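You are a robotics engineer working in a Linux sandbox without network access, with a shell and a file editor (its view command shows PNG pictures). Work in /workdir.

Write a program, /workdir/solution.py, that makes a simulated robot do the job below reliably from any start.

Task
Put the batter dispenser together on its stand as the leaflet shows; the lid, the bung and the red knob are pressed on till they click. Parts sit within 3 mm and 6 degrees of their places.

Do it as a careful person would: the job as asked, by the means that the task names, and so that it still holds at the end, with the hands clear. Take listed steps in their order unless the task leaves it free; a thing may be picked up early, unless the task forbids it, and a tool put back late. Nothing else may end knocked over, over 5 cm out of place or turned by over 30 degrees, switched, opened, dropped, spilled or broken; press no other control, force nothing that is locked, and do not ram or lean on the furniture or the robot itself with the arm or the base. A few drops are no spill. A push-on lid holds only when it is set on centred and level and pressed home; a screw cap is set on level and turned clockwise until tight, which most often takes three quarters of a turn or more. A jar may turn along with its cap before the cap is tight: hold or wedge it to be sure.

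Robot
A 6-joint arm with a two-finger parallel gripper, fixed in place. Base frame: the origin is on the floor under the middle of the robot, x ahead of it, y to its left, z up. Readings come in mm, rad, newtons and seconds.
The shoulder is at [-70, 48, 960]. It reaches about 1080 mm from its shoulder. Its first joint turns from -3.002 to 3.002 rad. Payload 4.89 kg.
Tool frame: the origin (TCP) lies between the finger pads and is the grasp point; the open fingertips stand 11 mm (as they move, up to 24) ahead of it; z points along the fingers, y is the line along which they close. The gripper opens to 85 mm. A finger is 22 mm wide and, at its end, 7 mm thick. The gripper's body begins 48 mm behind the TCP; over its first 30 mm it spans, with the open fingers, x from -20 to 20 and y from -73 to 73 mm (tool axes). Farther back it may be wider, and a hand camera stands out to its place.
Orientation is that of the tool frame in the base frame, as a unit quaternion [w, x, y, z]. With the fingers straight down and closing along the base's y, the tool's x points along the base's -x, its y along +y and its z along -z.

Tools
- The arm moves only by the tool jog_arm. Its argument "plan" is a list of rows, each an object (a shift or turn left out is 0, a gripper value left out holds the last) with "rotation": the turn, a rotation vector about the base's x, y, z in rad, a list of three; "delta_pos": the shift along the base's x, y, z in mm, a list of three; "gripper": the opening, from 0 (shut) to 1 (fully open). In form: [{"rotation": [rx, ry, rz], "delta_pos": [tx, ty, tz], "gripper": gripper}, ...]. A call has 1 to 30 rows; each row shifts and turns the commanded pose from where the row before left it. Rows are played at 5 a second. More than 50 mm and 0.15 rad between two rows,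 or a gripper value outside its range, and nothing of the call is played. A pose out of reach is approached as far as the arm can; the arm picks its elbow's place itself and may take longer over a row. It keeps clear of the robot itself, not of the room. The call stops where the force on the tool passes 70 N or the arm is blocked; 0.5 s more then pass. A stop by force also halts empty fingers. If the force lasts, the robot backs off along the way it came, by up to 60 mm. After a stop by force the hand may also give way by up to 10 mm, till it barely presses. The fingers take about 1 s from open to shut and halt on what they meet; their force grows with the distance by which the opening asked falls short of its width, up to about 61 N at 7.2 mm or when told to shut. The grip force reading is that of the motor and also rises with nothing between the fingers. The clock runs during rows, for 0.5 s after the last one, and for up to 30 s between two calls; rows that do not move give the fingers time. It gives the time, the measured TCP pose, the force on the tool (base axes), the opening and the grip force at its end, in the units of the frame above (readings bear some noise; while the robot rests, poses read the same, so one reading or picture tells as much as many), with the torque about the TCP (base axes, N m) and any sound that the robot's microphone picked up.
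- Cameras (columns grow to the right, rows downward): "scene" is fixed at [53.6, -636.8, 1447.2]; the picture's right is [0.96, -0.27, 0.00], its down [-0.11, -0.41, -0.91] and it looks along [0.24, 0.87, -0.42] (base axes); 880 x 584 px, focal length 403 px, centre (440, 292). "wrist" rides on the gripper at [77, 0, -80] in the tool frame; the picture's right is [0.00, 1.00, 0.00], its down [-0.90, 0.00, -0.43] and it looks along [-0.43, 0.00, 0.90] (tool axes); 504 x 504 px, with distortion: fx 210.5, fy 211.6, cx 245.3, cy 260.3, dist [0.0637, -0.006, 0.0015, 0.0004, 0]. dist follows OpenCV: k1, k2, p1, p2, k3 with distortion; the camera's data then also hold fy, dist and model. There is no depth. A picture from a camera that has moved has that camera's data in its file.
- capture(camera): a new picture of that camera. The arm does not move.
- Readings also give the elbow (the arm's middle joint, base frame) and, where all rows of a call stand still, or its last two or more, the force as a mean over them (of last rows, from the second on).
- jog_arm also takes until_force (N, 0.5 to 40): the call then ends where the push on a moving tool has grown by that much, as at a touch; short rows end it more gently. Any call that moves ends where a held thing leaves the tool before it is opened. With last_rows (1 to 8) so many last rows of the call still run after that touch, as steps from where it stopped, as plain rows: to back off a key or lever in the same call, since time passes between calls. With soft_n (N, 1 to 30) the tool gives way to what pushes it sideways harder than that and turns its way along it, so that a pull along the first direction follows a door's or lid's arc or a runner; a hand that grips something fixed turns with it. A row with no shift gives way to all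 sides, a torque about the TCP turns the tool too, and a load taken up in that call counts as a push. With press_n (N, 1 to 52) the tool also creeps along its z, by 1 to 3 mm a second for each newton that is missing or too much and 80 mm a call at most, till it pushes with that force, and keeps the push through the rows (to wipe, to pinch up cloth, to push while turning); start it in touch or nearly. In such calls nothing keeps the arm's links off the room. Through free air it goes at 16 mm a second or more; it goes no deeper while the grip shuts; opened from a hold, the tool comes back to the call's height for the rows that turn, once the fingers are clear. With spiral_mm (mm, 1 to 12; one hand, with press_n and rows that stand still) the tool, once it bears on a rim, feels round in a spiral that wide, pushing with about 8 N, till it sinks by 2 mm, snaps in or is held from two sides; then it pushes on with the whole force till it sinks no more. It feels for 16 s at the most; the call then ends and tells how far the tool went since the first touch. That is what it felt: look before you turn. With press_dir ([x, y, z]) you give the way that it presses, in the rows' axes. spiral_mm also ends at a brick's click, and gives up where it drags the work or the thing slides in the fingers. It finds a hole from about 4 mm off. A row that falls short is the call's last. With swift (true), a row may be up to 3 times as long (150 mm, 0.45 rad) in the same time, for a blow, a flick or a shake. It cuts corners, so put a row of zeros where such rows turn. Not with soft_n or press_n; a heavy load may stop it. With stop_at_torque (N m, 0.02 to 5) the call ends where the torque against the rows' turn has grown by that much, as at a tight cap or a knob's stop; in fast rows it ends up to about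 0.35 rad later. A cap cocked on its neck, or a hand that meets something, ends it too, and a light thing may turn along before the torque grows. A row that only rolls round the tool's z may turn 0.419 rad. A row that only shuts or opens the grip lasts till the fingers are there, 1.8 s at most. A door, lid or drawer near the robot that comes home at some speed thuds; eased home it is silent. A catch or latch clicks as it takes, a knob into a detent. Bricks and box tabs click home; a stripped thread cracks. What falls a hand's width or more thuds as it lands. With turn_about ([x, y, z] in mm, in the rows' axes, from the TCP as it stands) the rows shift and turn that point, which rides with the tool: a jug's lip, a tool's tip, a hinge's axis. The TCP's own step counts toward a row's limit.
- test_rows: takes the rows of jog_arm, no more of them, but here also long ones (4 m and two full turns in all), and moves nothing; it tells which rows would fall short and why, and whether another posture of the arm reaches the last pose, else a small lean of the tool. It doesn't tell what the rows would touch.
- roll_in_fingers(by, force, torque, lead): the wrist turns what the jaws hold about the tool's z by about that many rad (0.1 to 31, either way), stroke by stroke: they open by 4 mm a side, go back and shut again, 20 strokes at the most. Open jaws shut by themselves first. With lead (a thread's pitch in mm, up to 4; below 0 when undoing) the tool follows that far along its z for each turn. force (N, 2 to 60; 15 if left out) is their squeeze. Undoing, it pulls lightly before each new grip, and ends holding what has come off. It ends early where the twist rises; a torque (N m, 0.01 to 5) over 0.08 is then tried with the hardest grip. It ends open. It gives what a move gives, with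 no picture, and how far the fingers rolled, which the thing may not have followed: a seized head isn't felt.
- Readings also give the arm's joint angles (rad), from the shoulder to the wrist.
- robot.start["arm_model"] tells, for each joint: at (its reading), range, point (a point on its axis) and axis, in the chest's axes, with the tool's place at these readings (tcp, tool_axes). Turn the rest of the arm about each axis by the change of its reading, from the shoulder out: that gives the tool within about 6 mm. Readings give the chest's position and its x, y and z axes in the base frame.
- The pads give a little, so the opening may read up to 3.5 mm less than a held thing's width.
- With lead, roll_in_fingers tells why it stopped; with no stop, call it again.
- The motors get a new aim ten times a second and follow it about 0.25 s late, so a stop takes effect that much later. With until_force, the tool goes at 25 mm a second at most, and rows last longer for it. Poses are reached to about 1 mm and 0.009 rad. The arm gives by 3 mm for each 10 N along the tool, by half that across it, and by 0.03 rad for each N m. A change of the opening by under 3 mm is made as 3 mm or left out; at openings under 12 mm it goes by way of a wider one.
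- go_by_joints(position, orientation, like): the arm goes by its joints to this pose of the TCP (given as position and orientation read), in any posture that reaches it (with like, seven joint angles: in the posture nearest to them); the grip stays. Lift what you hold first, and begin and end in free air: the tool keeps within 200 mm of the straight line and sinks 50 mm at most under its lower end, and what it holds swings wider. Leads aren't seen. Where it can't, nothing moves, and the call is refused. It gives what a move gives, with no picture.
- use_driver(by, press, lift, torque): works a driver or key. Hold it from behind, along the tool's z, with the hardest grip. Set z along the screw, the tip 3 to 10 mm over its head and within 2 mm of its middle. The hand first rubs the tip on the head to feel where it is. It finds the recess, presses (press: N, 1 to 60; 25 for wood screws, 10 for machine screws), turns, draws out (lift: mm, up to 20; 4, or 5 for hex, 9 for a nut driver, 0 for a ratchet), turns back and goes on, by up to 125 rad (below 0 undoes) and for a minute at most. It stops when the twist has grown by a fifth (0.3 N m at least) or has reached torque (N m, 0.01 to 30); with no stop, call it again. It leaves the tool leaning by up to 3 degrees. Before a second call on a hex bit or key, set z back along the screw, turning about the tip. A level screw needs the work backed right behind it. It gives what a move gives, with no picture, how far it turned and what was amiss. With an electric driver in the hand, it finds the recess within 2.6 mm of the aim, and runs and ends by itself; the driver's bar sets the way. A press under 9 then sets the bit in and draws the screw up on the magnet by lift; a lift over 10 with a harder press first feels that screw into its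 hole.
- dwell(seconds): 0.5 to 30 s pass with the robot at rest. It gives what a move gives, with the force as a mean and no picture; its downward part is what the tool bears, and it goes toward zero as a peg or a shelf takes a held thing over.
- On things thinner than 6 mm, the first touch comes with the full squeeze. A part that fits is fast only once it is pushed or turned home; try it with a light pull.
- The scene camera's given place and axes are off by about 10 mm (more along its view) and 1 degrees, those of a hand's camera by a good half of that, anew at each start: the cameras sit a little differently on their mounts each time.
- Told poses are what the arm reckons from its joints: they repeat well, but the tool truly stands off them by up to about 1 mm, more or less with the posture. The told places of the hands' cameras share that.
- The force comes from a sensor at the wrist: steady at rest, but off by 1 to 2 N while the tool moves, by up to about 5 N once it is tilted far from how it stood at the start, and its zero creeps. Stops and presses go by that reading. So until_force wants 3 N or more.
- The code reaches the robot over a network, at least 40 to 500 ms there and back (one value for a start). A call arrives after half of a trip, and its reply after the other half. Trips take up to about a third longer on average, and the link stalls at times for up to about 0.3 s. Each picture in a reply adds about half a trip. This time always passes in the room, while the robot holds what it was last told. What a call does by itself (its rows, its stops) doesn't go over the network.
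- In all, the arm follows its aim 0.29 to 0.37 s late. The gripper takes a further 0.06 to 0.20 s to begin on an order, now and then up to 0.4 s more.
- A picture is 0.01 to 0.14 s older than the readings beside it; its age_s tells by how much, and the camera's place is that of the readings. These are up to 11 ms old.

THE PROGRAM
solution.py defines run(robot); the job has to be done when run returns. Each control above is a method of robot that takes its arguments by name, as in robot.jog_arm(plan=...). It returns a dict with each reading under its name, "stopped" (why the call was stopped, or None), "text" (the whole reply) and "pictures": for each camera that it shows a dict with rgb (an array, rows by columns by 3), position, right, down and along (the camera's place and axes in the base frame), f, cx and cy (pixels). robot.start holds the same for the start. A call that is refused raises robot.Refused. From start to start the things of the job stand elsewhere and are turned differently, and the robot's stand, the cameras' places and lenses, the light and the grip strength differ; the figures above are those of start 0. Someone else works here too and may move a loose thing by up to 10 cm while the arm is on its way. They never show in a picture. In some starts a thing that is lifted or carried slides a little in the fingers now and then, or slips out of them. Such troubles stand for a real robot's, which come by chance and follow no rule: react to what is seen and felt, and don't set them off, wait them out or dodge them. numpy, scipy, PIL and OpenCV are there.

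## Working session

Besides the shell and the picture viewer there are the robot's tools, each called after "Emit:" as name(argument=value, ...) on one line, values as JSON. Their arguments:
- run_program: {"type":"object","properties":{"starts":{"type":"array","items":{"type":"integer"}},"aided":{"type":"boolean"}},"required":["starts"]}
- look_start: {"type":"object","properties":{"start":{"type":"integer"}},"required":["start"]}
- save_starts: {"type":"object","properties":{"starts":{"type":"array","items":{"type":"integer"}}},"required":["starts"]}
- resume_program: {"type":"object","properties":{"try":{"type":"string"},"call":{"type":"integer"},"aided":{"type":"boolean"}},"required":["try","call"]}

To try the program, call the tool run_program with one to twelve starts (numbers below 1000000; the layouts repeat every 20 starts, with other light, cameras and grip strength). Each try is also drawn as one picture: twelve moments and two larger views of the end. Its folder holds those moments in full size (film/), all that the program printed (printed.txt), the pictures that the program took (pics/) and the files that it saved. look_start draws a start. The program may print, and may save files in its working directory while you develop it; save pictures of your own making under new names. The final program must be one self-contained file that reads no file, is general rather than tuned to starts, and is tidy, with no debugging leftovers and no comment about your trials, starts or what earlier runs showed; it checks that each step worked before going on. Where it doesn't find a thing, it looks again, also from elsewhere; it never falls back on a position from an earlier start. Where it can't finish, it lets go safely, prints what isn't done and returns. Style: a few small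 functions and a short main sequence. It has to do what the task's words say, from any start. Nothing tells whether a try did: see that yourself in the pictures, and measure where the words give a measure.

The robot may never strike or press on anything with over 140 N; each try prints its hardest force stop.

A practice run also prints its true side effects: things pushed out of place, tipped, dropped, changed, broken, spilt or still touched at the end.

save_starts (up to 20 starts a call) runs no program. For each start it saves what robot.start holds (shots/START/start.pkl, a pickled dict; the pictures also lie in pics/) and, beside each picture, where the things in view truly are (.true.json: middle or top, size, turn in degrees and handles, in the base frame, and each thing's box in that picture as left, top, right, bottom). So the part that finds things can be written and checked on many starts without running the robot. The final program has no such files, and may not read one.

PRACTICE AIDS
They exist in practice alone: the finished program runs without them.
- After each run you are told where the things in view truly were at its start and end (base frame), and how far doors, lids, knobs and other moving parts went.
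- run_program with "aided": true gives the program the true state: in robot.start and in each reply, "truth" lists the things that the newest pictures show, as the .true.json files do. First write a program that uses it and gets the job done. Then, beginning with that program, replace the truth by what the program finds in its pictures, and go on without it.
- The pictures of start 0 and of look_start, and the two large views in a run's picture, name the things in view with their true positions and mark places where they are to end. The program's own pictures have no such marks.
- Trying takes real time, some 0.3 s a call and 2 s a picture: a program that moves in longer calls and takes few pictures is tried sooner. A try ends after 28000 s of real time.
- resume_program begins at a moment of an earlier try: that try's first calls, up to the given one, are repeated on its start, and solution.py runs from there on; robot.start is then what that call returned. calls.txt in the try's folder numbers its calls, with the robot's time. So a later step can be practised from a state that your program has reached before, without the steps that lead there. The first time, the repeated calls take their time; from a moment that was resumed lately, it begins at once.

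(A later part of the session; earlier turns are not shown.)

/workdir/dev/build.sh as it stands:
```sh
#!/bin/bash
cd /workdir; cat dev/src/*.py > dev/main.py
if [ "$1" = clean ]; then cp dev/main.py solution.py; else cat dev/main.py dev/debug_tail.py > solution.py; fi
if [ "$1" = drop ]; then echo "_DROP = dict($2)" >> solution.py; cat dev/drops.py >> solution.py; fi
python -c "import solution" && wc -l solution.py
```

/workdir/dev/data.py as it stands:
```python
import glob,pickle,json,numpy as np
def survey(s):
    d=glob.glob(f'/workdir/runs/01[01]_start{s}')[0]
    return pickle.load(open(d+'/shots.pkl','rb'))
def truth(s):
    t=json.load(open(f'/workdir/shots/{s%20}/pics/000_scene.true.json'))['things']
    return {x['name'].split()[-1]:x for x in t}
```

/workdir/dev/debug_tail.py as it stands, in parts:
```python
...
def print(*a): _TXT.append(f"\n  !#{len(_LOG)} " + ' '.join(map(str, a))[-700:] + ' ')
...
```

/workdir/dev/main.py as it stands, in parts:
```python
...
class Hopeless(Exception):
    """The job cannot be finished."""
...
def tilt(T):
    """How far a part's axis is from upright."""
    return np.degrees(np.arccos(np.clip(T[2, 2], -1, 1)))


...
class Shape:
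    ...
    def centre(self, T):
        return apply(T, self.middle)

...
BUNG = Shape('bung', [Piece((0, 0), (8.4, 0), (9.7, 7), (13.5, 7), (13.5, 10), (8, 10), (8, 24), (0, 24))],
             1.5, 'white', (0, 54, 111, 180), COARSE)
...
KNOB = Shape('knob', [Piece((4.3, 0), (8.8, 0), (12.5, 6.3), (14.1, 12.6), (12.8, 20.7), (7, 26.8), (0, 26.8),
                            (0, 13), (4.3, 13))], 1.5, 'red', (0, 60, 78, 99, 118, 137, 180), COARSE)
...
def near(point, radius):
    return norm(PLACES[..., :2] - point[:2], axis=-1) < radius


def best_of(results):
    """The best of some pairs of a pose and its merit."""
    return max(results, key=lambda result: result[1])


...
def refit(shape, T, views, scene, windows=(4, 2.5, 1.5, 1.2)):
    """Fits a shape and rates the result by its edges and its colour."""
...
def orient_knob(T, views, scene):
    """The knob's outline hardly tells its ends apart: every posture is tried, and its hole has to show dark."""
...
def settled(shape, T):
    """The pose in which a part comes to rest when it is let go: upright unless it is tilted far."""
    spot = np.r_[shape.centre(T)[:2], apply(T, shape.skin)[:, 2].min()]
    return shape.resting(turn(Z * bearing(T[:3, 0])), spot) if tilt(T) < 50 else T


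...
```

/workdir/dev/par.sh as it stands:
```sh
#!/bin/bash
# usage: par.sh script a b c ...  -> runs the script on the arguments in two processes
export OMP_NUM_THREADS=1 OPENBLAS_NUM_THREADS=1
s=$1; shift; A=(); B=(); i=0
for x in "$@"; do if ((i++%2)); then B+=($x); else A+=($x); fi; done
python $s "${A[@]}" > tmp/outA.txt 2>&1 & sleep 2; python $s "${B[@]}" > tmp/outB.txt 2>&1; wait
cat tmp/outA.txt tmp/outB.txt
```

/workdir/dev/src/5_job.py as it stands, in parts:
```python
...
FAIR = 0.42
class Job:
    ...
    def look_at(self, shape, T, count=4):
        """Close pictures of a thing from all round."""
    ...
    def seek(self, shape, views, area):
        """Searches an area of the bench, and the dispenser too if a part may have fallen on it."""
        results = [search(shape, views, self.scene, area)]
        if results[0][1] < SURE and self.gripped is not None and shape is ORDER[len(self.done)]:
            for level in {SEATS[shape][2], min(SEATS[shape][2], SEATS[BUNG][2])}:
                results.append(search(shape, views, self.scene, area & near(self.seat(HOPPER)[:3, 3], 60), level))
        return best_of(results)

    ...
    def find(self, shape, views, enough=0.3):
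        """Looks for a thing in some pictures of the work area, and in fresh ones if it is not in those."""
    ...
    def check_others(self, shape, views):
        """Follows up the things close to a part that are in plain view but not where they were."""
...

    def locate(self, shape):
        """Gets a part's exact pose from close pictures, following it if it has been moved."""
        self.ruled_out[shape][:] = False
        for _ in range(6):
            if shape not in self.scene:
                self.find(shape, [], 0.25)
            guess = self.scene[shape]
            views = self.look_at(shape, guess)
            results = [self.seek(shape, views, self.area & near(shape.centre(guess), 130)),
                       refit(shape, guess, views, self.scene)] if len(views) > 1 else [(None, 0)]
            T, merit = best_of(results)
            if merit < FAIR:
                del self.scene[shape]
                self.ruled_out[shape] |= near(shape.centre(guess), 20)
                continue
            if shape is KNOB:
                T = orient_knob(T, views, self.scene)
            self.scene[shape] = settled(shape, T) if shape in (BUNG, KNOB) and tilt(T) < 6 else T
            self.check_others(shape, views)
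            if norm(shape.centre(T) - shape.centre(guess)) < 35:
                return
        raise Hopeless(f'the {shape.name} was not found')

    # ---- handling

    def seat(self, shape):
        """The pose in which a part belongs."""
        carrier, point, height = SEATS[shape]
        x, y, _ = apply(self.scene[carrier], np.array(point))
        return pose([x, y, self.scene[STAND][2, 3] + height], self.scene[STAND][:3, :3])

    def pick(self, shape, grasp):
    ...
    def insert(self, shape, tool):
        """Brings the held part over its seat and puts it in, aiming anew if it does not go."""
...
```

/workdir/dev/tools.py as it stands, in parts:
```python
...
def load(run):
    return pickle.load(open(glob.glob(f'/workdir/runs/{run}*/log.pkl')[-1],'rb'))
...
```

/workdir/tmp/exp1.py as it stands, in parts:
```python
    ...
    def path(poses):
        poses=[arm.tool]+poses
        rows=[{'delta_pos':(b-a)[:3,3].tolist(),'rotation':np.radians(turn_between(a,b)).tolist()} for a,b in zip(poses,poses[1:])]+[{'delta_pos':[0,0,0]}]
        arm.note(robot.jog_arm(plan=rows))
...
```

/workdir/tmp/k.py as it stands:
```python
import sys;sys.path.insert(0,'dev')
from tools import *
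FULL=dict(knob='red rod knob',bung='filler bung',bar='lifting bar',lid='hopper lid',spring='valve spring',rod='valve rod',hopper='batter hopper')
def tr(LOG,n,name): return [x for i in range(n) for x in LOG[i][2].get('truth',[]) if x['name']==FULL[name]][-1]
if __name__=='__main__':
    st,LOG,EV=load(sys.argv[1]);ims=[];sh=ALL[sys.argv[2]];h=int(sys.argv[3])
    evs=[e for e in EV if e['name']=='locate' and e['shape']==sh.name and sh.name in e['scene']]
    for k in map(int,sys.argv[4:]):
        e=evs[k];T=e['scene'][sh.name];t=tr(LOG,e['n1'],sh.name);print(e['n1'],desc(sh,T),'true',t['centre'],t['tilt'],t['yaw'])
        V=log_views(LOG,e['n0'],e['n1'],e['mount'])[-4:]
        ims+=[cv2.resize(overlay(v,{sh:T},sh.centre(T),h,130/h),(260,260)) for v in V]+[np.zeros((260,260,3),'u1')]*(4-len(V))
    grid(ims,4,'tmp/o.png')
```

```bash
cd /workdir && python - <<'E'
p='dev/src/5_job.py';s=open(p).read()
old=s[s.index("    def locate(self, shape):"):s.index("    # ---- handling")]
new='''    def locate(self, shape):
        """Gets a part's exact pose from close pictures, following it if it has been moved."""
        self.ruled_out[shape][:], doubted = False, False
        for _ in range(8):
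            if shape not in self.scene:
                self.find(shape, [], 0.25)
            guess = self.scene[shape]
            views = self.look_at(shape, guess, 5 if doubted else 4)
            results = [self.seek(shape, views, self.area & near(shape.centre(guess), 130)),
                       refit(shape, guess, views, self.scene)] if len(views) > 1 else [(None, 0)]
            T, merit = best_of(results)
            if doubted := 0.3 < merit < FAIR and not doubted:
                self.scene[shape] = T
            elif merit < FAIR:
                del self.scene[shape]
                self.ruled_out[shape] |= near(shape.centre(guess), 20)
            else:
                T = orient_knob(T, views, self.scene) if shape is KNOB else T
                self.scene[shape] = settled(shape, T) if shape in (BUNG, KNOB) and tilt(T) < 6 else T
                self.check_others(shape, views)
                if norm(shape.centre(T) - shape.centre(guess)) < 35:
                    return
        raise Hopeless(f'the {shape.name} was not found')

'''
s=s.replace(old,new);open(p,'w').write(s)
E
cat > tmp/mv.py <<'E'
import sys;sys.path.insert(0,'dev');sys.path.insert(0,'tmp')
from tools import *
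from k import FULL
for run in sys.argv[1:]:
    st,LOG,EV=load(run);last={};out=[]
    picks={n:min([e['n0'] for e in EV if e['name']=='pick' and e['shape']==k]+[9999]) for k,n in FULL.items()}
    for i,(n,k,o) in enumerate(LOG):
        for x in o.get('truth',[]):
            key=x['name']+(str(round(x['centre'][2]/20)) if 'board' in x['name'] else '')
            c=np.array(x['centre'])
            if key in last and i<picks.get(key,9999) and norm(c-last[key][0])>3: out.append(f"{key} {last[key][1]}-{i}: {(c-last[key][0]).round().tolist()}")
            last[key]=c,i
    print(run[-3:],out,flush=True)
E
dev/par.sh tmp/mv.py $(ls runs | grep -E '^02[56]')
```

```text
103 ['pump collar 33-33: [-47.0, 54.0, 0.0]', 'pump collar 33-34: [47.0, -54.0, 0.0]', 'pump collar 34-34: [-47.0, 54.0, 0.0]', 'valve rod 34-35: [-1.0, 1.0, 7.0]', 'lifting bar 34-35: [-1.0, 1.0, 8.0]', 'pump collar 34-35: [47.0, -54.0, 0.0]', 'pump collar 35-35: [-47.0, 54.0, 0.0]', 'valve rod 35-36: [1.0, 0.0, -6.0]', 'lifting bar 35-36: [2.0, -1.0, -7.0]', 'grey prep board40 35-36: [1.0, -1.0, -7.0]', 'pump collar 35-36: [47.0, -54.0, 0.0]', 'pump collar 36-36: [-47.0, 54.0, 0.0]', 'pump collar 36-37: [47.0, -54.0, 0.0]', 'pump collar 37-37: [-47.0, 54.0, 0.0]', 'pump collar 37-38: [47.0, -54.0, 0.0]', 'pump collar 117-117: [-47.0, 54.0, 0.0]', 'pump collar 117-118: [47.0, -54.0, 0.0]', 'pump collar 118-118: [-47.0, 54.0, 0.0]', 'pump collar 118-119: [47.0, -54.0, 0.0]', 'pump collar 119-119: [-47.0, 54.0, 0.0]', 'pump collar 119-120: [47.0, -54.0, 0.0]', 'pump collar 195-195: [-47.0, 54.0, 0.0]', 'pump collar 195-196: [47.0, -54.0, 0.0]', 'pump collar 196-196: [-47.0, 54.0, 0.0]', 'pump collar 196-197: [47.0, -54.0, 0.0]', 'pump collar 197-197: [-47.0, 54.0, 0.0]', 'pump collar 197-198: [47.0, -54.0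, 0.0]']
109 ['pump collar 23-23: [-47.0, 54.0, 0.0]', 'pump collar 23-24: [47.0, -54.0, 0.0]', 'pump collar 24-24: [-47.0, 54.0, 0.0]', 'pump collar 24-29: [47.0, -54.0, 0.0]', 'pump collar 29-29: [-47.0, 54.0, 0.0]', 'pump collar 29-30: [47.0, -54.0, 0.0]', 'pump collar 30-30: [-47.0, 54.0, 0.0]', 'pump collar 30-31: [47.0, -54.0, 0.0]', 'pump collar 31-31: [-47.0, 54.0, 0.0]', 'pump collar 31-32: [47.0, -54.0, 0.0]', 'pump collar 32-32: [-47.0, 54.0, 0.0]', 'pump collar 32-33: [47.0, -54.0, 0.0]', 'pump collar 33-33: [-47.0, 54.0, 0.0]', 'pump collar 33-34: [47.0, -54.0, 0.0]', 'pump collar 34-34: [-47.0, 54.0, 0.0]', 'pump collar 34-35: [47.0, -54.0, 0.0]', 'pump collar 35-35: [-47.0, 54.0, 0.0]', 'pump collar 35-36: [47.0, -54.0, 0.0]', 'pump collar 36-36: [-47.0, 54.0, 0.0]', 'pump collar 36-37: [47.0, -54.0, 0.0]', 'pump collar 37-37: [-47.0, 54.0, 0.0]', 'pump collar 37-55: [47.0, -54.0, 0.0]', 'pump collar 104-104: [-47.0, 54.0, 0.0]', 'pump collar 104-105: [47.0, -54.0, 0.0]', 'pump collar 105-105: [-47.0, 54.0, 0.0]', 'pump collar 105-106: [47.0, -54.0, 0.0]', 'pump collar 164-164: [-47.0, 54.0, 0.0]', 'pump collar 164-165: [47.0, -54.0, 0.0]', 'pump collar 165-165: [-47.0, 54.0, 0.0]', 'pump collar 165-166: [47.0, -54.0, 0.0]']
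121 ['beater whisk 11-11: [48.0, -49.0, 0.0]', 'beater whisk 11-12: [-48.0, 49.0, 0.0]', 'beater whisk 12-12: [48.0, -49.0, 0.0]', 'pump collar 29-29: [-47.0, 54.0, 0.0]', 'pump collar 29-30: [47.0, -54.0, 0.0]', 'pump collar 30-30: [-47.0, 54.0, 0.0]', 'pump collar 30-31: [47.0, -54.0, 0.0]', 'pump collar 31-31: [-47.0, 54.0, 0.0]', 'pump collar 31-32: [47.0, -54.0, 0.0]', 'pump collar 32-32: [-47.0, 54.0, 0.0]', 'pump collar 32-33: [47.0, -54.0, 0.0]', 'pump collar 33-33: [-47.0, 54.0, 0.0]', 'pump collar 33-34: [47.0, -54.0, 0.0]', 'pump collar 34-34: [-47.0, 54.0, 0.0]', 'pump collar 34-35: [47.0, -54.0, 0.0]', 'pump collar 35-35: [-47.0, 54.0, 0.0]', 'pump collar 35-36: [47.0, -54.0, 0.0]', 'pump collar 36-36: [-47.0, 54.0, 0.0]', 'pump collar 36-37: [47.0, -54.0, 0.0]', 'pump collar 37-37: [-47.0, 54.0, 0.0]', 'beater whisk 12-90: [-48.0, 49.0, 0.0]', 'beater whisk 126-126: [48.0, -49.0, 0.0]', 'beater whisk 126-127: [-48.0, 49.0, 0.0]', 'beater whisk 127-127: [48.0, -49.0, 0.0]', 'beater whisk 127-128: [-48.0, 49.0, 0.0]', 'beater whisk 128-128: [48.0, -49.0, 0.0]', 'beater whisk 128-129: [-48.0, 49.0, 0.0]', 'beater whisk 129-129: [48.0, -49.0, 0.0]', 'beater whisk 129-130: [-48.0, 49.0, 0.0]', 'beater whisk 130-130: [48.0, -49.0, 0.0]', 'beater whisk 130-131: [-48.0, 49.0, 0.0]', 'beater whisk 131-131: [48.0, -49.0, 0.0]', 'beater whisk 131-132: [-48.0, 49.0, 0.0]', 'beater whisk 132-132: [48.0, -49.0, 0.0]', 'beater whisk 132-133: [-48.0, 49.0, 0.0]', 'beater whisk 133-133: [48.0, -49.0, 0.0]', 'beater whisk 133-134: [-48.0, 49.0, 0.0]', 'beater whisk 134-134: [48.0, -49.0, 0.0]', 'beater whisk 134-135: [-48.0, 49.0, 0.0]', 'beater whisk 135-135: [48.0, -49.0, 0.0]', 'beater whisk 135-136: [-48.0, 49.0, 0.0]', 'beater whisk 136-136: [48.0, -49.0, 0.0]', 'beater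 whisk 136-137: [-48.0, 49.0, 0.0]', 'beater whisk 137-137: [48.0, -49.0, 0.0]', 'beater whisk 137-138: [-48.0, 49.0, 0.0]', 'beater whisk 138-138: [48.0, -49.0, 0.0]', 'beater whisk 138-139: [-48.0, 49.0, 0.0]', 'beater whisk 139-139: [48.0, -49.0, 0.0]', 'beater whisk 139-140: [-48.0, 49.0, 0.0]', 'beater whisk 140-140: [48.0, -49.0, 0.0]', 'beater whisk 140-141: [-48.0, 49.0, 0.0]', 'beater whisk 141-141: [48.0, -49.0, 0.0]', 'beater whisk 141-142: [-48.0, 49.0, 0.0]', 'beater whisk 142-142: [48.0, -49.0, 0.0]', 'beater whisk 142-143: [-48.0, 49.0, 0.0]', 'beater whisk 185-185: [48.0, -49.0, 0.0]', 'beater whisk 185-186: [-48.0, 49.0, 0.0]', 'beater whisk 186-186: [48.0, -49.0, 0.0]', 'beater whisk 186-187: [-48.0, 49.0, 0.0]', 'beater whisk 187-187: [48.0, -49.0, 0.0]', 'beater whisk 187-188: [-48.0, 49.0, 0.0]', 'beater whisk 188-188: [48.0, -49.0, 0.0]', 'beater whisk 188-189: [-48.0, 49.0, 0.0]', 'beater whisk 189-189: [48.0, -49.0, 0.0]', 'beater whisk 189-190: [-48.0, 49.0, 0.0]', 'beater whisk 190-190: [48.0, -49.0, 0.0]', 'beater whisk 190-191: [-48.0, 49.0, 0.0]', 'beater whisk 191-191: [48.0, -49.0, 0.0]', 'beater whisk 191-192: [-48.0, 49.0, 0.0]', 'beater whisk 192-192: [48.0, -49.0, 0.0]', 'beater whisk 192-193: [-48.0, 49.0, 0.0]', 'beater whisk 193-193: [48.0, -49.0, 0.0]', 'beater whisk 193-194: [-48.0, 49.0, 0.0]', 'beater whisk 194-194: [48.0, -49.0, 0.0]', 'beater whisk 194-195: [-48.0, 49.0, 0.0]', 'beater whisk 195-195: [48.0, -49.0, 0.0]', 'beater whisk 195-196: [-48.0, 49.0, 0.0]', 'beater whisk 196-196: [48.0, -49.0, 0.0]', 'beater whisk 196-197: [-48.0, 49.0, 0.0]', 'beater whisk 198-198: [48.0, -49.0, 0.0]', 'beater whisk 198-199: [-48.0, 49.0, 0.0]', 'beater whisk 199-199: [48.0, -49.0, 0.0]', 'beater whisk 199-200: [-48.0, 49.0, 0.0]', 'beater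 whisk 200-200: [48.0, -49.0, 0.0]', 'beater whisk 200-201: [-48.0, 49.0, 0.0]', 'beater whisk 201-201: [48.0, -49.0, 0.0]', 'beater whisk 201-202: [-48.0, 49.0, 0.0]', 'beater whisk 202-202: [48.0, -49.0, 0.0]', 'beater whisk 202-203: [-48.0, 49.0, 0.0]', 'beater whisk 203-203: [48.0, -49.0, 0.0]', 'beater whisk 203-204: [-48.0, 49.0, 0.0]', 'beater whisk 204-204: [48.0, -49.0, 0.0]', 'beater whisk 204-205: [-48.0, 49.0, 0.0]', 'beater whisk 205-205: [48.0, -49.0, 0.0]', 'beater whisk 205-206: [-48.0, 49.0, 0.0]', 'beater whisk 206-206: [48.0, -49.0, 0.0]', 'beater whisk 206-207: [-48.0, 49.0, 0.0]', 'beater whisk 207-207: [48.0, -49.0, 0.0]', 'beater whisk 207-208: [-48.0, 49.0, 0.0]', 'beater whisk 208-208: [48.0, -49.0, 0.0]', 'beater whisk 208-209: [-48.0, 49.0, 0.0]', 'beater whisk 209-209: [48.0, -49.0, 0.0]', 'beater whisk 209-210: [-48.0, 49.0, 0.0]', 'beater whisk 210-210: [48.0, -49.0, 0.0]', 'beater whisk 210-211: [-48.0, 49.0, 0.0]', 'beater whisk 211-211: [48.0, -49.0, 0.0]', 'beater whisk 211-212: [-48.0, 49.0, 0.0]', 'beater whisk 212-212: [48.0, -49.0, 0.0]', 'beater whisk 212-213: [-48.0, 49.0, 0.0]', 'beater whisk 213-213: [48.0, -49.0, 0.0]', 'beater whisk 213-214: [-48.0, 49.0, 0.0]', 'beater whisk 214-214: [48.0, -49.0, 0.0]', 'beater whisk 214-215: [-48.0, 49.0, 0.0]', 'beater whisk 215-215: [48.0, -49.0, 0.0]', 'beater whisk 215-216: [-48.0, 49.0, 0.0]', 'beater whisk 216-216: [48.0, -49.0, 0.0]', 'beater whisk 216-217: [-48.0, 49.0, 0.0]', 'beater whisk 217-217: [48.0, -49.0, 0.0]', 'beater whisk 217-218: [-48.0, 49.0, 0.0]', 'beater whisk 218-218: [48.0, -49.0, 0.0]', 'beater whisk 218-219: [-48.0, 49.0, 0.0]', 'beater whisk 219-219: [48.0, -49.0, 0.0]', 'beater whisk 219-220: [-48.0, 49.0, 0.0]', 'beater whisk 222-222: [48.0, -49.0, 0.0]', 'beater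 whisk 222-223: [-48.0, 49.0, 0.0]', 'beater whisk 223-223: [48.0, -49.0, 0.0]', 'beater whisk 223-224: [-48.0, 49.0, 0.0]', 'beater whisk 224-224: [48.0, -49.0, 0.0]', 'beater whisk 224-225: [-48.0, 49.0, 0.0]', 'beater whisk 225-225: [48.0, -49.0, 0.0]', 'beater whisk 225-226: [-48.0, 49.0, 0.0]', 'beater whisk 226-226: [48.0, -49.0, 0.0]', 'beater whisk 226-227: [-48.0, 49.0, 0.0]', 'beater whisk 227-227: [48.0, -49.0, 0.0]', 'beater whisk 227-228: [-48.0, 49.0, 0.0]', 'beater whisk 228-228: [48.0, -49.0, 0.0]', 'beater whisk 228-229: [-48.0, 49.0, 0.0]', 'beater whisk 229-229: [48.0, -49.0, 0.0]', 'beater whisk 229-230: [-48.0, 49.0, 0.0]', 'beater whisk 230-230: [48.0, -49.0, 0.0]', 'beater whisk 230-231: [-48.0, 49.0, 0.0]', 'beater whisk 231-231: [48.0, -49.0, 0.0]', 'beater whisk 231-290: [-48.0, 49.0, 0.0]', 'beater whisk 290-290: [48.0, -49.0, 0.0]', 'beater whisk 290-291: [-48.0, 49.0, 0.0]', 'beater whisk 291-291: [48.0, -49.0, 0.0]', 'beater whisk 291-292: [-48.0, 49.0, 0.0]', 'beater whisk 292-292: [48.0, -49.0, 0.0]', 'beater whisk 292-293: [-48.0, 49.0, 0.0]', 'beater whisk 293-293: [48.0, -49.0, 0.0]', 'beater whisk 293-294: [-48.0, 49.0, 0.0]', 'beater whisk 294-294: [48.0, -49.0, 0.0]', 'beater whisk 294-295: [-48.0, 49.0, 0.0]', 'beater whisk 295-295: [48.0, -49.0, 0.0]', 'beater whisk 295-296: [-48.0, 49.0, 0.0]', 'beater whisk 296-296: [48.0, -49.0, 0.0]', 'beater whisk 296-297: [-48.0, 49.0, 0.0]', 'beater whisk 297-297: [48.0, -49.0, 0.0]', 'beater whisk 297-298: [-48.0, 49.0, 0.0]', 'beater whisk 298-298: [48.0, -49.0, 0.0]', 'beater whisk 298-299: [-48.0, 49.0, 0.0]', 'beater whisk 299-299: [48.0, -49.0, 0.0]', 'beater whisk 299-300: [-48.0, 49.0, 0.0]', 'beater whisk 300-300: [48.0, -49.0, 0.0]', 'beater whisk 300-301: [-48.0, 49.0, 0.0]', 'beater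 whisk 301-301: [48.0, -49.0, 0.0]', 'beater whisk 301-302: [-48.0, 49.0, 0.0]', 'beater whisk 302-302: [48.0, -49.0, 0.0]', 'beater whisk 302-303: [-48.0, 49.0, 0.0]', 'beater whisk 303-303: [48.0, -49.0, 0.0]', 'beater whisk 303-304: [-48.0, 49.0, 0.0]', 'beater whisk 304-304: [48.0, -49.0, 0.0]', 'beater whisk 304-305: [-48.0, 49.0, 0.0]']
126 ['pump collar 29-29: [-47.0, 54.0, 0.0]', 'pump collar 29-30: [47.0, -54.0, 0.0]', 'pump collar 30-30: [-47.0, 54.0, 0.0]', 'pump collar 30-31: [47.0, -54.0, 0.0]', 'pump collar 31-31: [-47.0, 54.0, 0.0]', 'pump collar 31-32: [47.0, -54.0, 0.0]', 'pump collar 32-32: [-47.0, 54.0, 0.0]', 'pump collar 32-33: [47.0, -54.0, 0.0]', 'pump collar 33-33: [-47.0, 54.0, 0.0]', 'pump collar 33-34: [47.0, -54.0, 0.0]', 'pump collar 34-34: [-47.0, 54.0, 0.0]', 'pump collar 34-35: [47.0, -54.0, 0.0]', 'pump collar 35-35: [-47.0, 54.0, 0.0]', 'pump collar 35-36: [47.0, -54.0, 0.0]', 'pump collar 36-36: [-47.0, 54.0, 0.0]', 'pump collar 36-37: [47.0, -54.0, 0.0]', 'pump collar 37-37: [-47.0, 54.0, 0.0]', 'beater whisk 127-127: [48.0, -48.0, 0.0]', 'beater whisk 127-128: [-48.0, 48.0, 0.0]', 'beater whisk 128-128: [48.0, -48.0, 0.0]', 'beater whisk 128-129: [-48.0, 48.0, 0.0]', 'beater whisk 135-135: [48.0, -48.0, 0.0]', 'beater whisk 135-136: [-48.0, 48.0, 0.0]', 'beater whisk 136-136: [48.0, -48.0, 0.0]', 'beater whisk 136-137: [-48.0, 48.0, 0.0]', 'beater whisk 137-137: [48.0, -48.0, 0.0]', 'beater whisk 137-138: [-48.0, 48.0, 0.0]', 'beater whisk 138-138: [48.0, -48.0, 0.0]', 'beater whisk 138-139: [-48.0, 48.0, 0.0]', 'beater whisk 139-139: [48.0, -48.0, 0.0]', 'beater whisk 139-140: [-48.0, 48.0, 0.0]', 'beater whisk 140-140: [48.0, -48.0, 0.0]', 'beater whisk 140-141: [-48.0, 48.0, 0.0]', 'beater whisk 141-141: [48.0, -48.0, 0.0]', 'beater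 whisk 141-142: [-48.0, 48.0, 0.0]', 'beater whisk 142-142: [48.0, -48.0, 0.0]', 'beater whisk 142-143: [-48.0, 48.0, 0.0]', 'beater whisk 143-143: [48.0, -48.0, 0.0]', 'beater whisk 143-144: [-48.0, 48.0, 0.0]', 'beater whisk 144-144: [48.0, -48.0, 0.0]', 'beater whisk 144-145: [-48.0, 48.0, 0.0]', 'beater whisk 185-185: [48.0, -48.0, 0.0]', 'beater whisk 185-186: [-48.0, 48.0, 0.0]', 'beater whisk 186-186: [48.0, -48.0, 0.0]', 'beater whisk 186-187: [-48.0, 48.0, 0.0]', 'beater whisk 187-187: [48.0, -48.0, 0.0]', 'beater whisk 187-188: [-48.0, 48.0, 0.0]', 'beater whisk 188-188: [48.0, -48.0, 0.0]', 'beater whisk 188-189: [-48.0, 48.0, 0.0]', 'beater whisk 189-189: [48.0, -48.0, 0.0]', 'beater whisk 189-190: [-48.0, 48.0, 0.0]', 'beater whisk 190-190: [48.0, -48.0, 0.0]', 'beater whisk 190-191: [-48.0, 48.0, 0.0]', 'beater whisk 191-191: [48.0, -48.0, 0.0]', 'beater whisk 191-192: [-48.0, 48.0, 0.0]', 'beater whisk 192-192: [48.0, -48.0, 0.0]', 'beater whisk 192-193: [-48.0, 48.0, 0.0]', 'beater whisk 193-193: [48.0, -48.0, 0.0]', 'beater whisk 193-194: [-48.0, 48.0, 0.0]', 'beater whisk 194-194: [48.0, -48.0, 0.0]', 'beater whisk 194-195: [-48.0, 48.0, 0.0]', 'beater whisk 195-195: [48.0, -48.0, 0.0]', 'beater whisk 195-196: [-48.0, 48.0, 0.0]', 'beater whisk 196-196: [48.0, -48.0, 0.0]', 'beater whisk 196-197: [-48.0, 48.0, 0.0]', 'beater whisk 197-197: [48.0, -48.0, 0.0]', 'beater whisk 197-198: [-48.0, 48.0, 0.0]', 'beater whisk 198-198: [48.0, -48.0, 0.0]', 'beater whisk 198-199: [-48.0, 48.0, 0.0]', 'beater whisk 199-199: [48.0, -48.0, 0.0]', 'beater whisk 199-208: [-48.0, 48.0, 0.0]', 'pump collar 37-221: [47.0, -54.0, 0.0]', 'pump collar 221-221: [-47.0, 54.0, 0.0]', 'pump collar 221-222: [47.0, -54.0, 0.0]', 'pump collar 222-222: [-47.0, 54.0, 0.0]', 'pump collar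 222-223: [47.0, -54.0, 0.0]', 'pump collar 288-288: [-47.0, 54.0, 0.0]', 'pump collar 288-289: [47.0, -54.0, 0.0]', 'pump collar 289-289: [-47.0, 54.0, 0.0]', 'pump collar 289-290: [47.0, -54.0, 0.0]', 'pump collar 355-355: [-47.0, 54.0, 0.0]', 'pump collar 355-356: [47.0, -54.0, 0.0]', 'pump collar 356-356: [-47.0, 54.0, 0.0]', 'pump collar 356-357: [47.0, -54.0, 0.0]']
131 ['pump collar 21-21: [-48.0, 55.0, 0.0]', 'pump collar 21-22: [48.0, -55.0, 0.0]', 'pump collar 22-22: [-48.0, 55.0, 0.0]', 'pump collar 22-23: [48.0, -55.0, 0.0]', 'pump collar 23-23: [-48.0, 55.0, 0.0]', 'pump collar 23-24: [48.0, -55.0, 0.0]', 'pump collar 24-24: [-48.0, 55.0, 0.0]', 'pump collar 24-27: [48.0, -55.0, 0.0]', 'pump collar 29-29: [-48.0, 55.0, 0.0]', 'pump collar 29-30: [48.0, -55.0, 0.0]', 'pump collar 30-30: [-48.0, 55.0, 0.0]', 'pump collar 30-31: [48.0, -55.0, 0.0]', 'pump collar 31-31: [-48.0, 55.0, 0.0]', 'pump collar 31-32: [48.0, -55.0, 0.0]', 'pump collar 32-32: [-48.0, 55.0, 0.0]', 'pump collar 32-33: [48.0, -55.0, 0.0]', 'pump collar 33-33: [-48.0, 55.0, 0.0]', 'pump collar 33-34: [48.0, -55.0, 0.0]', 'pump collar 34-34: [-48.0, 55.0, 0.0]', 'pump collar 34-35: [48.0, -55.0, 0.0]', 'pump collar 35-35: [-48.0, 55.0, 0.0]', 'pump collar 35-36: [48.0, -55.0, 0.0]', 'pump collar 36-36: [-48.0, 55.0, 0.0]', 'pump collar 36-37: [48.0, -55.0, 0.0]', 'pump collar 37-37: [-48.0, 55.0, 0.0]', 'beater whisk 129-129: [49.0, -48.0, 0.0]', 'beater whisk 129-130: [-49.0, 48.0, 0.0]', 'beater whisk 130-130: [49.0, -48.0, 0.0]', 'beater whisk 130-131: [-49.0, 48.0, 0.0]', 'beater whisk 131-131: [49.0, -48.0, 0.0]', 'beater whisk 131-132: [-49.0, 48.0, 0.0]', 'beater whisk 132-132: [49.0, -48.0, 0.0]', 'beater whisk 132-133: [-49.0, 48.0, 0.0]', 'beater whisk 133-133: [49.0, -48.0, 0.0]',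 'beater whisk 133-134: [-49.0, 48.0, 0.0]', 'beater whisk 134-134: [49.0, -48.0, 0.0]', 'beater whisk 134-135: [-49.0, 48.0, 0.0]', 'beater whisk 135-135: [49.0, -48.0, 0.0]', 'beater whisk 135-136: [-49.0, 48.0, 0.0]', 'beater whisk 136-136: [49.0, -48.0, 0.0]', 'beater whisk 136-137: [-49.0, 48.0, 0.0]', 'beater whisk 137-137: [49.0, -48.0, 0.0]', 'beater whisk 137-138: [-49.0, 48.0, 0.0]', 'beater whisk 138-138: [49.0, -48.0, 0.0]', 'beater whisk 138-139: [-49.0, 48.0, 0.0]', 'beater whisk 139-139: [49.0, -48.0, 0.0]', 'beater whisk 139-140: [-49.0, 48.0, 0.0]', 'beater whisk 140-140: [49.0, -48.0, 0.0]', 'beater whisk 140-141: [-49.0, 48.0, 0.0]', 'beater whisk 141-141: [49.0, -48.0, 0.0]', 'beater whisk 141-142: [-49.0, 48.0, 0.0]', 'beater whisk 142-142: [49.0, -48.0, 0.0]', 'beater whisk 142-143: [-49.0, 48.0, 0.0]', 'beater whisk 143-143: [49.0, -48.0, 0.0]', 'beater whisk 143-144: [-49.0, 48.0, 0.0]', 'beater whisk 144-144: [49.0, -48.0, 0.0]', 'beater whisk 144-145: [-49.0, 48.0, 0.0]', 'beater whisk 145-145: [49.0, -48.0, 0.0]', 'beater whisk 145-146: [-49.0, 48.0, 0.0]', 'beater whisk 169-169: [49.0, -48.0, 0.0]', 'beater whisk 169-170: [-49.0, 48.0, 0.0]', 'beater whisk 170-170: [49.0, -48.0, 0.0]', 'beater whisk 170-171: [-49.0, 48.0, 0.0]', 'beater whisk 171-171: [49.0, -48.0, 0.0]', 'beater whisk 171-172: [-49.0, 48.0, 0.0]', 'beater whisk 172-172: [49.0, -48.0, 0.0]', 'beater whisk 172-173: [-49.0, 48.0, 0.0]', 'beater whisk 173-173: [49.0, -48.0, 0.0]', 'beater whisk 173-174: [-49.0, 48.0, 0.0]', 'beater whisk 174-174: [49.0, -48.0, 0.0]', 'beater whisk 174-175: [-49.0, 48.0, 0.0]', 'beater whisk 175-175: [49.0, -48.0, 0.0]', 'beater whisk 175-176: [-49.0, 48.0, 0.0]', 'beater whisk 176-176: [49.0, -48.0, 0.0]', 'beater whisk 176-177: [-49.0, 48.0, 0.0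]', 'beater whisk 177-177: [49.0, -48.0, 0.0]', 'beater whisk 177-178: [-49.0, 48.0, 0.0]', 'beater whisk 178-178: [49.0, -48.0, 0.0]', 'beater whisk 178-179: [-49.0, 48.0, 0.0]', 'beater whisk 179-179: [49.0, -48.0, 0.0]', 'beater whisk 179-180: [-49.0, 48.0, 0.0]', 'beater whisk 180-180: [49.0, -48.0, 0.0]', 'beater whisk 180-181: [-49.0, 48.0, 0.0]', 'beater whisk 181-181: [49.0, -48.0, 0.0]', 'beater whisk 181-182: [-49.0, 48.0, 0.0]', 'beater whisk 182-182: [49.0, -48.0, 0.0]', 'beater whisk 182-183: [-49.0, 48.0, 0.0]', 'beater whisk 183-183: [49.0, -48.0, 0.0]', 'beater whisk 183-184: [-49.0, 48.0, 0.0]', 'beater whisk 184-184: [49.0, -48.0, 0.0]', 'beater whisk 184-185: [-49.0, 48.0, 0.0]', 'beater whisk 185-185: [49.0, -48.0, 0.0]', 'beater whisk 185-186: [-49.0, 48.0, 0.0]', 'beater whisk 186-186: [49.0, -48.0, 0.0]', 'beater whisk 186-187: [-49.0, 48.0, 0.0]', 'beater whisk 187-187: [49.0, -48.0, 0.0]', 'beater whisk 187-188: [-49.0, 48.0, 0.0]', 'pump collar 37-215: [48.0, -55.0, 0.0]', 'pump collar 224-224: [-48.0, 55.0, 0.0]', 'pump collar 224-225: [48.0, -55.0, 0.0]', 'pump collar 225-225: [-48.0, 55.0, 0.0]', 'pump collar 225-226: [48.0, -55.0, 0.0]', 'pump collar 226-226: [-48.0, 55.0, 0.0]', 'pump collar 226-227: [48.0, -55.0, 0.0]', 'pump collar 227-227: [-48.0, 55.0, 0.0]', 'pump collar 227-228: [48.0, -55.0, 0.0]', 'pump collar 228-228: [-48.0, 55.0, 0.0]', 'pump collar 228-229: [48.0, -55.0, 0.0]', 'pump collar 229-229: [-48.0, 55.0, 0.0]', 'pump collar 229-230: [48.0, -55.0, 0.0]', 'pump collar 230-230: [-48.0, 55.0, 0.0]', 'pump collar 230-231: [48.0, -55.0, 0.0]', 'pump collar 231-231: [-48.0, 55.0, 0.0]', 'pump collar 231-232: [48.0, -55.0, 0.0]', 'pump collar 232-232: [-48.0, 55.0, 0.0]', 'pump collar 232-233: [48.0, -55.0, 0.0]', 'pump collar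 233-233: [-48.0, 55.0, 0.0]', 'pump collar 233-234: [48.0, -55.0, 0.0]']
< truncated lines 6-15 >
...8.0, 0.0]', 'beater whisk 303-303: [48.0, -48.0, 0.0]', 'beater whisk 303-304: [-48.0, 48.0, 0.0]', 'beater whisk 304-304: [48.0, -48.0, 0.0]', 'beater whisk 304-305: [-48.0, 48.0, 0.0]', 'beater whisk 305-305: [48.0, -48.0, 0.0]', 'beater whisk 305-306: [-48.0, 48.0, 0.0]', 'beater whisk 306-306: [48.0, -48.0, 0.0]', 'beater whisk 306-307: [-48.0, 48.0, 0.0]', 'beater whisk 307-307: [48.0, -48.0, 0.0]', 'beater whisk 307-308: [-48.0, 48.0, 0.0]', 'beater whisk 308-308: [48.0, -48.0, 0.0]', 'beater whisk 308-309: [-48.0, 48.0, 0.0]', 'beater whisk 309-309: [48.0, -48.0, 0.0]', 'beater whisk 309-310: [-48.0, 48.0, 0.0]', 'beater whisk 310-310: [48.0, -48.0, 0.0]', 'beater whisk 310-311: [-48.0, 48.0, 0.0]', 'beater whisk 311-311: [48.0, -48.0, 0.0]', 'beater whisk 311-312: [-48.0, 48.0, 0.0]', 'beater whisk 312-312: [48.0, -48.0, 0.0]', 'beater whisk 312-313: [-48.0, 48.0, 0.0]', 'beater whisk 313-313: [48.0, -48.0, 0.0]', 'beater whisk 313-314: [-48.0, 48.0, 0.0]', 'beater whisk 314-314: [48.0, -48.0, 0.0]', 'beater whisk 314-315: [-48.0, 48.0, 0.0]', 'beater whisk 315-315: [48.0, -48.0, 0.0]', 'beater whisk 315-316: [-48.0, 48.0, 0.0]', 'beater whisk 316-316: [48.0, -48.0, 0.0]', 'beater whisk 316-317: [-48.0, 48.0, 0.0]', 'beater whisk 317-317: [48.0, -48.0, 0.0]', 'beater whisk 317-318: [-48.0, 48.0, 0.0]', 'beater whisk 318-318: [48.0, -48.0, 0.0]', 'beater whisk 318-319: [-48.0, 48.0, 0.0]', 'beater whisk 319-319: [48.0, -48.0, 0.0]', 'beater whisk 319-320: [-48.0, 48.0, 0.0]', 'beater whisk 320-320: [48.0, -48.0, 0.0]', 'beater whisk 320-321: [-48.0, 48.0, 0.0]', 'beater whisk 321-321: [48.0, -48.0, 0.0]', 'beater whisk 321-322: [-48.0, 48.0, 0.0]', 'beater whisk 322-322: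 [48.0, -48.0, 0.0]', 'beater whisk 322-323: [-48.0, 48.0, 0.0]', 'beater whisk 323-323: [48.0, -48.0, 0.0]', 'beater whisk 323-324: [-48.0, 48.0, 0.0]', 'beater whisk 324-324: [48.0, -48.0, 0.0]', 'beater whisk 324-325: [-48.0, 48.0, 0.0]', 'beater whisk 325-325: [48.0, -48.0, 0.0]', 'beater whisk 325-326: [-48.0, 48.0, 0.0]', 'beater whisk 326-326: [48.0, -48.0, 0.0]', 'beater whisk 326-327: [-48.0, 48.0, 0.0]', 'beater whisk 327-327: [48.0, -48.0, 0.0]', 'beater whisk 327-328: [-48.0, 48.0, 0.0]', 'beater whisk 328-328: [48.0, -48.0, 0.0]', 'beater whisk 328-329: [-48.0, 48.0, 0.0]', 'beater whisk 329-329: [48.0, -48.0, 0.0]', 'beater whisk 329-330: [-48.0, 48.0, 0.0]', 'beater whisk 330-330: [48.0, -48.0, 0.0]', 'beater whisk 330-331: [-48.0, 48.0, 0.0]', 'beater whisk 331-331: [48.0, -48.0, 0.0]', 'beater whisk 331-332: [-48.0, 48.0, 0.0]', 'beater whisk 332-332: [48.0, -48.0, 0.0]', 'beater whisk 332-333: [-48.0, 48.0, 0.0]', 'beater whisk 333-333: [48.0, -48.0, 0.0]', 'beater whisk 333-334: [-48.0, 48.0, 0.0]', 'pump collar 358-358: [-48.0, 55.0, 0.0]', 'pump collar 358-359: [48.0, -55.0, 0.0]', 'pump collar 359-359: [-48.0, 55.0, 0.0]', 'pump collar 359-360: [48.0, -55.0, 0.0]', 'pump collar 360-360: [-48.0, 55.0, 0.0]', 'pump collar 360-361: [48.0, -55.0, 0.0]', 'pump collar 366-366: [-48.0, 55.0, 0.0]', 'pump collar 366-367: [48.0, -55.0, 0.0]', 'pump collar 367-367: [-48.0, 55.0, 0.0]', 'pump collar 367-368: [48.0, -55.0, 0.0]', 'pump collar 368-368: [-48.0, 55.0, 0.0]', 'pump collar 368-369: [48.0, -55.0, 0.0]', 'pump collar 369-369: [-48.0, 55.0, 0.0]', 'pump collar 369-370: [48.0, -55.0, 0.0]', 'pump collar 370-370: [-48.0, 55.0, 0.0]', 'pump collar 370-371: [48.0, -55.0, 0.0]', 'pump collar 371-371: [-48.0, 55.0, 0.0]', 'pump collar 371-372: [48.0, -55.0,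 0.0]', 'pump collar 372-372: [-48.0, 55.0, 0.0]', 'pump collar 372-373: [48.0, -55.0, 0.0]', 'pump collar 373-373: [-48.0, 55.0, 0.0]', 'pump collar 373-374: [48.0, -55.0, 0.0]', 'pump collar 374-374: [-48.0, 55.0, 0.0]', 'pump collar 374-375: [48.0, -55.0, 0.0]', 'pump collar 375-375: [-48.0, 55.0, 0.0]', 'pump collar 375-376: [48.0, -55.0, 0.0]', 'pump collar 376-376: [-48.0, 55.0, 0.0]', 'beater whisk 413-413: [48.0, -48.0, 0.0]', 'beater whisk 413-414: [-48.0, 48.0, 0.0]', 'beater whisk 414-414: [48.0, -48.0, 0.0]', 'beater whisk 414-415: [-48.0, 48.0, 0.0]', 'beater whisk 415-415: [48.0, -48.0, 0.0]', 'beater whisk 415-416: [-48.0, 48.0, 0.0]', 'beater whisk 416-416: [48.0, -48.0, 0.0]', 'beater whisk 416-417: [-48.0, 48.0, 0.0]', 'beater whisk 417-417: [48.0, -48.0, 0.0]', 'beater whisk 417-418: [-48.0, 48.0, 0.0]', 'beater whisk 418-418: [48.0, -48.0, 0.0]', 'beater whisk 418-419: [-48.0, 48.0, 0.0]', 'beater whisk 419-419: [48.0, -48.0, 0.0]', 'beater whisk 419-420: [-48.0, 48.0, 0.0]', 'beater whisk 420-420: [48.0, -48.0, 0.0]', 'beater whisk 420-421: [-48.0, 48.0, 0.0]', 'beater whisk 421-421: [48.0, -48.0, 0.0]', 'beater whisk 421-422: [-48.0, 48.0, 0.0]', 'beater whisk 422-422: [48.0, -48.0, 0.0]', 'beater whisk 422-423: [-48.0, 48.0, 0.0]', 'beater whisk 423-423: [48.0, -48.0, 0.0]', 'beater whisk 423-424: [-48.0, 48.0, 0.0]', 'beater whisk 424-424: [48.0, -48.0, 0.0]', 'beater whisk 424-425: [-48.0, 48.0, 0.0]', 'beater whisk 425-425: [48.0, -48.0, 0.0]', 'beater whisk 425-426: [-48.0, 48.0, 0.0]', 'beater whisk 426-426: [48.0, -48.0, 0.0]', 'beater whisk 426-427: [-48.0, 48.0, 0.0]', 'beater whisk 427-427: [48.0, -48.0, 0.0]', 'beater whisk 427-428: [-48.0, 48.0, 0.0]', 'beater whisk 428-428: [48.0, -48.0, 0.0]', 'beater whisk 428-429: [-48.0, 48.0, 0.0]',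 'beater whisk 429-429: [48.0, -48.0, 0.0]', 'beater whisk 429-430: [-48.0, 48.0, 0.0]', 'beater whisk 430-430: [48.0, -48.0, 0.0]', 'beater whisk 430-431: [-48.0, 48.0, 0.0]', 'beater whisk 431-431: [48.0, -48.0, 0.0]', 'beater whisk 431-432: [-48.0, 48.0, 0.0]', 'beater whisk 432-432: [48.0, -48.0, 0.0]', 'beater whisk 432-433: [-48.0, 48.0, 0.0]', 'beater whisk 433-433: [48.0, -48.0, 0.0]', 'beater whisk 433-434: [-48.0, 48.0, 0.0]', 'beater whisk 434-434: [48.0, -48.0, 0.0]', 'beater whisk 434-435: [-48.0, 48.0, 0.0]', 'beater whisk 435-435: [48.0, -48.0, 0.0]', 'beater whisk 435-436: [-48.0, 48.0, 0.0]', 'beater whisk 436-436: [48.0, -48.0, 0.0]', 'beater whisk 436-437: [-48.0, 48.0, 0.0]', 'beater whisk 437-437: [48.0, -48.0, 0.0]', 'beater whisk 437-438: [-48.0, 48.0, 0.0]', 'beater whisk 438-438: [48.0, -48.0, 0.0]', 'beater whisk 438-439: [-48.0, 48.0, 0.0]', 'beater whisk 439-439: [48.0, -48.0, 0.0]', 'beater whisk 439-440: [-48.0, 48.0, 0.0]', 'beater whisk 440-440: [48.0, -48.0, 0.0]', 'beater whisk 440-441: [-48.0, 48.0, 0.0]', 'beater whisk 441-441: [48.0, -48.0, 0.0]', 'beater whisk 441-442: [-48.0, 48.0, 0.0]', 'beater whisk 442-442: [48.0, -48.0, 0.0]', 'beater whisk 442-443: [-48.0, 48.0, 0.0]', 'beater whisk 443-443: [48.0, -48.0, 0.0]', 'beater whisk 443-444: [-48.0, 48.0, 0.0]', 'beater whisk 444-444: [48.0, -48.0, 0.0]', 'beater whisk 444-445: [-48.0, 48.0, 0.0]', 'beater whisk 445-445: [48.0, -48.0, 0.0]', 'beater whisk 445-446: [-48.0, 48.0, 0.0]', 'beater whisk 446-446: [48.0, -48.0, 0.0]', 'beater whisk 446-447: [-48.0, 48.0, 0.0]', 'beater whisk 447-447: [48.0, -48.0, 0.0]', 'beater whisk 447-448: [-48.0, 48.0, 0.0]', 'beater whisk 448-448: [48.0, -48.0, 0.0]', 'beater whisk 448-449: [-48.0, 48.0, 0.0]', 'beater whisk 449-449: [48.0, -48.0, 0.0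]', 'beater whisk 449-450: [-48.0, 48.0, 0.0]', 'beater whisk 450-450: [48.0, -48.0, 0.0]', 'beater whisk 450-451: [-48.0, 48.0, 0.0]', 'beater whisk 451-451: [48.0, -48.0, 0.0]', 'beater whisk 451-452: [-48.0, 48.0, 0.0]', 'beater whisk 452-452: [48.0, -48.0, 0.0]', 'beater whisk 452-453: [-48.0, 48.0, 0.0]', 'beater whisk 453-453: [48.0, -48.0, 0.0]', 'beater whisk 453-454: [-48.0, 48.0, 0.0]', 'beater whisk 454-454: [48.0, -48.0, 0.0]', 'beater whisk 454-455: [-48.0, 48.0, 0.0]', 'beater whisk 455-455: [48.0, -48.0, 0.0]', 'beater whisk 455-456: [-48.0, 48.0, 0.0]', 'beater whisk 456-456: [48.0, -48.0, 0.0]', 'beater whisk 456-457: [-48.0, 48.0, 0.0]', 'beater whisk 457-457: [48.0, -48.0, 0.0]', 'beater whisk 457-458: [-48.0, 48.0, 0.0]', 'beater whisk 458-458: [48.0, -48.0, 0.0]', 'beater whisk 458-459: [-48.0, 48.0, 0.0]', 'beater whisk 459-459: [48.0, -48.0, 0.0]', 'beater whisk 459-460: [-48.0, 48.0, 0.0]', 'beater whisk 460-460: [48.0, -48.0, 0.0]']
139 ['valve rod 34-35: [1.0, -1.0, 10.0]', 'lifting bar 34-35: [1.0, 0.0, 9.0]', 'valve rod 35-36: [-1.0, 0.0, -9.0]', 'lifting bar 35-36: [-1.0, -1.0, -8.0]', 'grey prep board40 35-36: [-1.0, -1.0, -9.0]', 'beater whisk 90-90: [48.0, -48.0, 0.0]', 'beater whisk 90-91: [-48.0, 48.0, 0.0]', 'beater whisk 91-91: [48.0, -48.0, 0.0]', 'beater whisk 91-92: [-48.0, 48.0, 0.0]', 'beater whisk 92-92: [48.0, -48.0, 0.0]', 'beater whisk 92-93: [-48.0, 48.0, 0.0]', 'beater whisk 93-93: [48.0, -48.0, 0.0]', 'beater whisk 93-94: [-48.0, 48.0, 0.0]', 'beater whisk 94-94: [48.0, -48.0, 0.0]', 'beater whisk 94-95: [-48.0, 48.0, 0.0]', 'beater whisk 95-95: [48.0, -48.0, 0.0]', 'beater whisk 95-96: [-48.0, 48.0, 0.0]', 'beater whisk 96-96: [48.0, -48.0, 0.0]', 'beater whisk 96-97: [-48.0, 48.0, 0.0]', 'beater whisk 97-97: [48.0, -48.0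, 0.0]', 'beater whisk 97-98: [-48.0, 48.0, 0.0]', 'beater whisk 98-98: [48.0, -48.0, 0.0]', 'beater whisk 98-99: [-48.0, 48.0, 0.0]', 'beater whisk 99-99: [48.0, -48.0, 0.0]', 'beater whisk 99-100: [-48.0, 48.0, 0.0]', 'beater whisk 100-100: [48.0, -48.0, 0.0]', 'beater whisk 100-101: [-48.0, 48.0, 0.0]', 'beater whisk 101-101: [48.0, -48.0, 0.0]', 'beater whisk 101-102: [-48.0, 48.0, 0.0]', 'beater whisk 102-102: [48.0, -48.0, 0.0]', 'beater whisk 102-103: [-48.0, 48.0, 0.0]', 'beater whisk 103-103: [48.0, -48.0, 0.0]', 'beater whisk 103-104: [-48.0, 48.0, 0.0]', 'beater whisk 104-104: [48.0, -48.0, 0.0]', 'beater whisk 104-105: [-48.0, 48.0, 0.0]', 'beater whisk 152-152: [48.0, -48.0, 0.0]', 'beater whisk 152-153: [-48.0, 48.0, 0.0]', 'beater whisk 153-153: [48.0, -48.0, 0.0]', 'beater whisk 153-154: [-48.0, 48.0, 0.0]', 'beater whisk 154-154: [48.0, -48.0, 0.0]', 'beater whisk 154-155: [-48.0, 48.0, 0.0]', 'beater whisk 155-155: [48.0, -48.0, 0.0]', 'beater whisk 155-156: [-48.0, 48.0, 0.0]', 'beater whisk 156-156: [48.0, -48.0, 0.0]', 'beater whisk 156-157: [-48.0, 48.0, 0.0]', 'beater whisk 157-157: [48.0, -48.0, 0.0]', 'beater whisk 157-158: [-48.0, 48.0, 0.0]', 'beater whisk 158-158: [48.0, -48.0, 0.0]', 'beater whisk 158-159: [-48.0, 48.0, 0.0]', 'beater whisk 159-159: [48.0, -48.0, 0.0]', 'beater whisk 159-160: [-48.0, 48.0, 0.0]', 'beater whisk 160-160: [48.0, -48.0, 0.0]', 'beater whisk 160-161: [-48.0, 48.0, 0.0]', 'beater whisk 161-161: [48.0, -48.0, 0.0]', 'beater whisk 161-162: [-48.0, 48.0, 0.0]', 'beater whisk 162-162: [48.0, -48.0, 0.0]', 'beater whisk 162-163: [-48.0, 48.0, 0.0]', 'beater whisk 163-163: [48.0, -48.0, 0.0]', 'beater whisk 163-164: [-48.0, 48.0, 0.0]', 'beater whisk 164-164: [48.0, -48.0, 0.0]', 'beater whisk 164-165: [-48.0, 48.0, 0.0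]', 'beater whisk 165-165: [48.0, -48.0, 0.0]', 'beater whisk 165-166: [-48.0, 48.0, 0.0]', 'beater whisk 166-166: [48.0, -48.0, 0.0]', 'beater whisk 166-167: [-48.0, 48.0, 0.0]', 'beater whisk 167-167: [48.0, -48.0, 0.0]', 'beater whisk 167-168: [-48.0, 48.0, 0.0]', 'beater whisk 168-168: [48.0, -48.0, 0.0]', 'beater whisk 168-169: [-48.0, 48.0, 0.0]', 'beater whisk 169-169: [48.0, -48.0, 0.0]', 'beater whisk 169-170: [-48.0, 48.0, 0.0]', 'pump collar 249-249: [-48.0, 55.0, 0.0]', 'pump collar 249-250: [48.0, -55.0, 0.0]', 'pump collar 250-250: [-48.0, 55.0, 0.0]', 'pump collar 250-251: [48.0, -55.0, 0.0]']
```

```bash
cd /workdir && sed -i "s/        for x in o.get('truth',\[\]):/        for x in [x for x in o.get('truth',[]) if x['name'] in picks or x['name']=='dispenser stand']:/; s/print(run\[-3:\],out,flush=True)/print(run[-3:],str(out)[:260],flush=True)/" tmp/mv.py && dev/par.sh tmp/mv.py $(ls runs | grep -E '^02[56]') | head -c 3500
```

```text
103 ['valve rod 34-35: [-1.0, 1.0, 7.0]', 'lifting bar 34-35: [-1.0, 1.0, 8.0]', 'valve rod 35-36: [1.0, 0.0, -6.0]', 'lifting bar 35-36: [2.0, -1.0, -7.0]']
109 []
121 []
126 []
131 []
134 []
136 ['valve rod 35-36: [1.0, 0.0, 3.0]', 'lifting bar 35-36: [3.0, 1.0, 3.0]', 'valve rod 36-37: [1.0, 0.0, -3.0]', 'lifting bar 36-37: [-1.0, -1.0, -3.0]']
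138 ['valve rod 35-36: [1.0, 0.0, 4.0]', 'lifting bar 35-36: [3.0, 1.0, 1.0]', 'valve rod 36-37: [1.0, 0.0, -4.0]']
106 []
111 []
123 []
128 []
132 []
135 []
137 []
139 ['valve rod 34-35: [1.0, -1.0, 10.0]', 'lifting bar 34-35: [1.0, 0.0, 9.0]', 'valve rod 35-36: [-1.0, 0.0, -9.0]', 'lifting bar 35-36: [-1.0, -1.0, -8.0]']
```

```bash
cd /workdir; grep -l -E "not where it was|has moved" runs/*/dbg.txt 2>/dev/null | tr '\n' ' '; dev/build.sh
```

```text
runs/021_start69/dbg.txt runs/022_start85/dbg.txt 1320 solution.py
```

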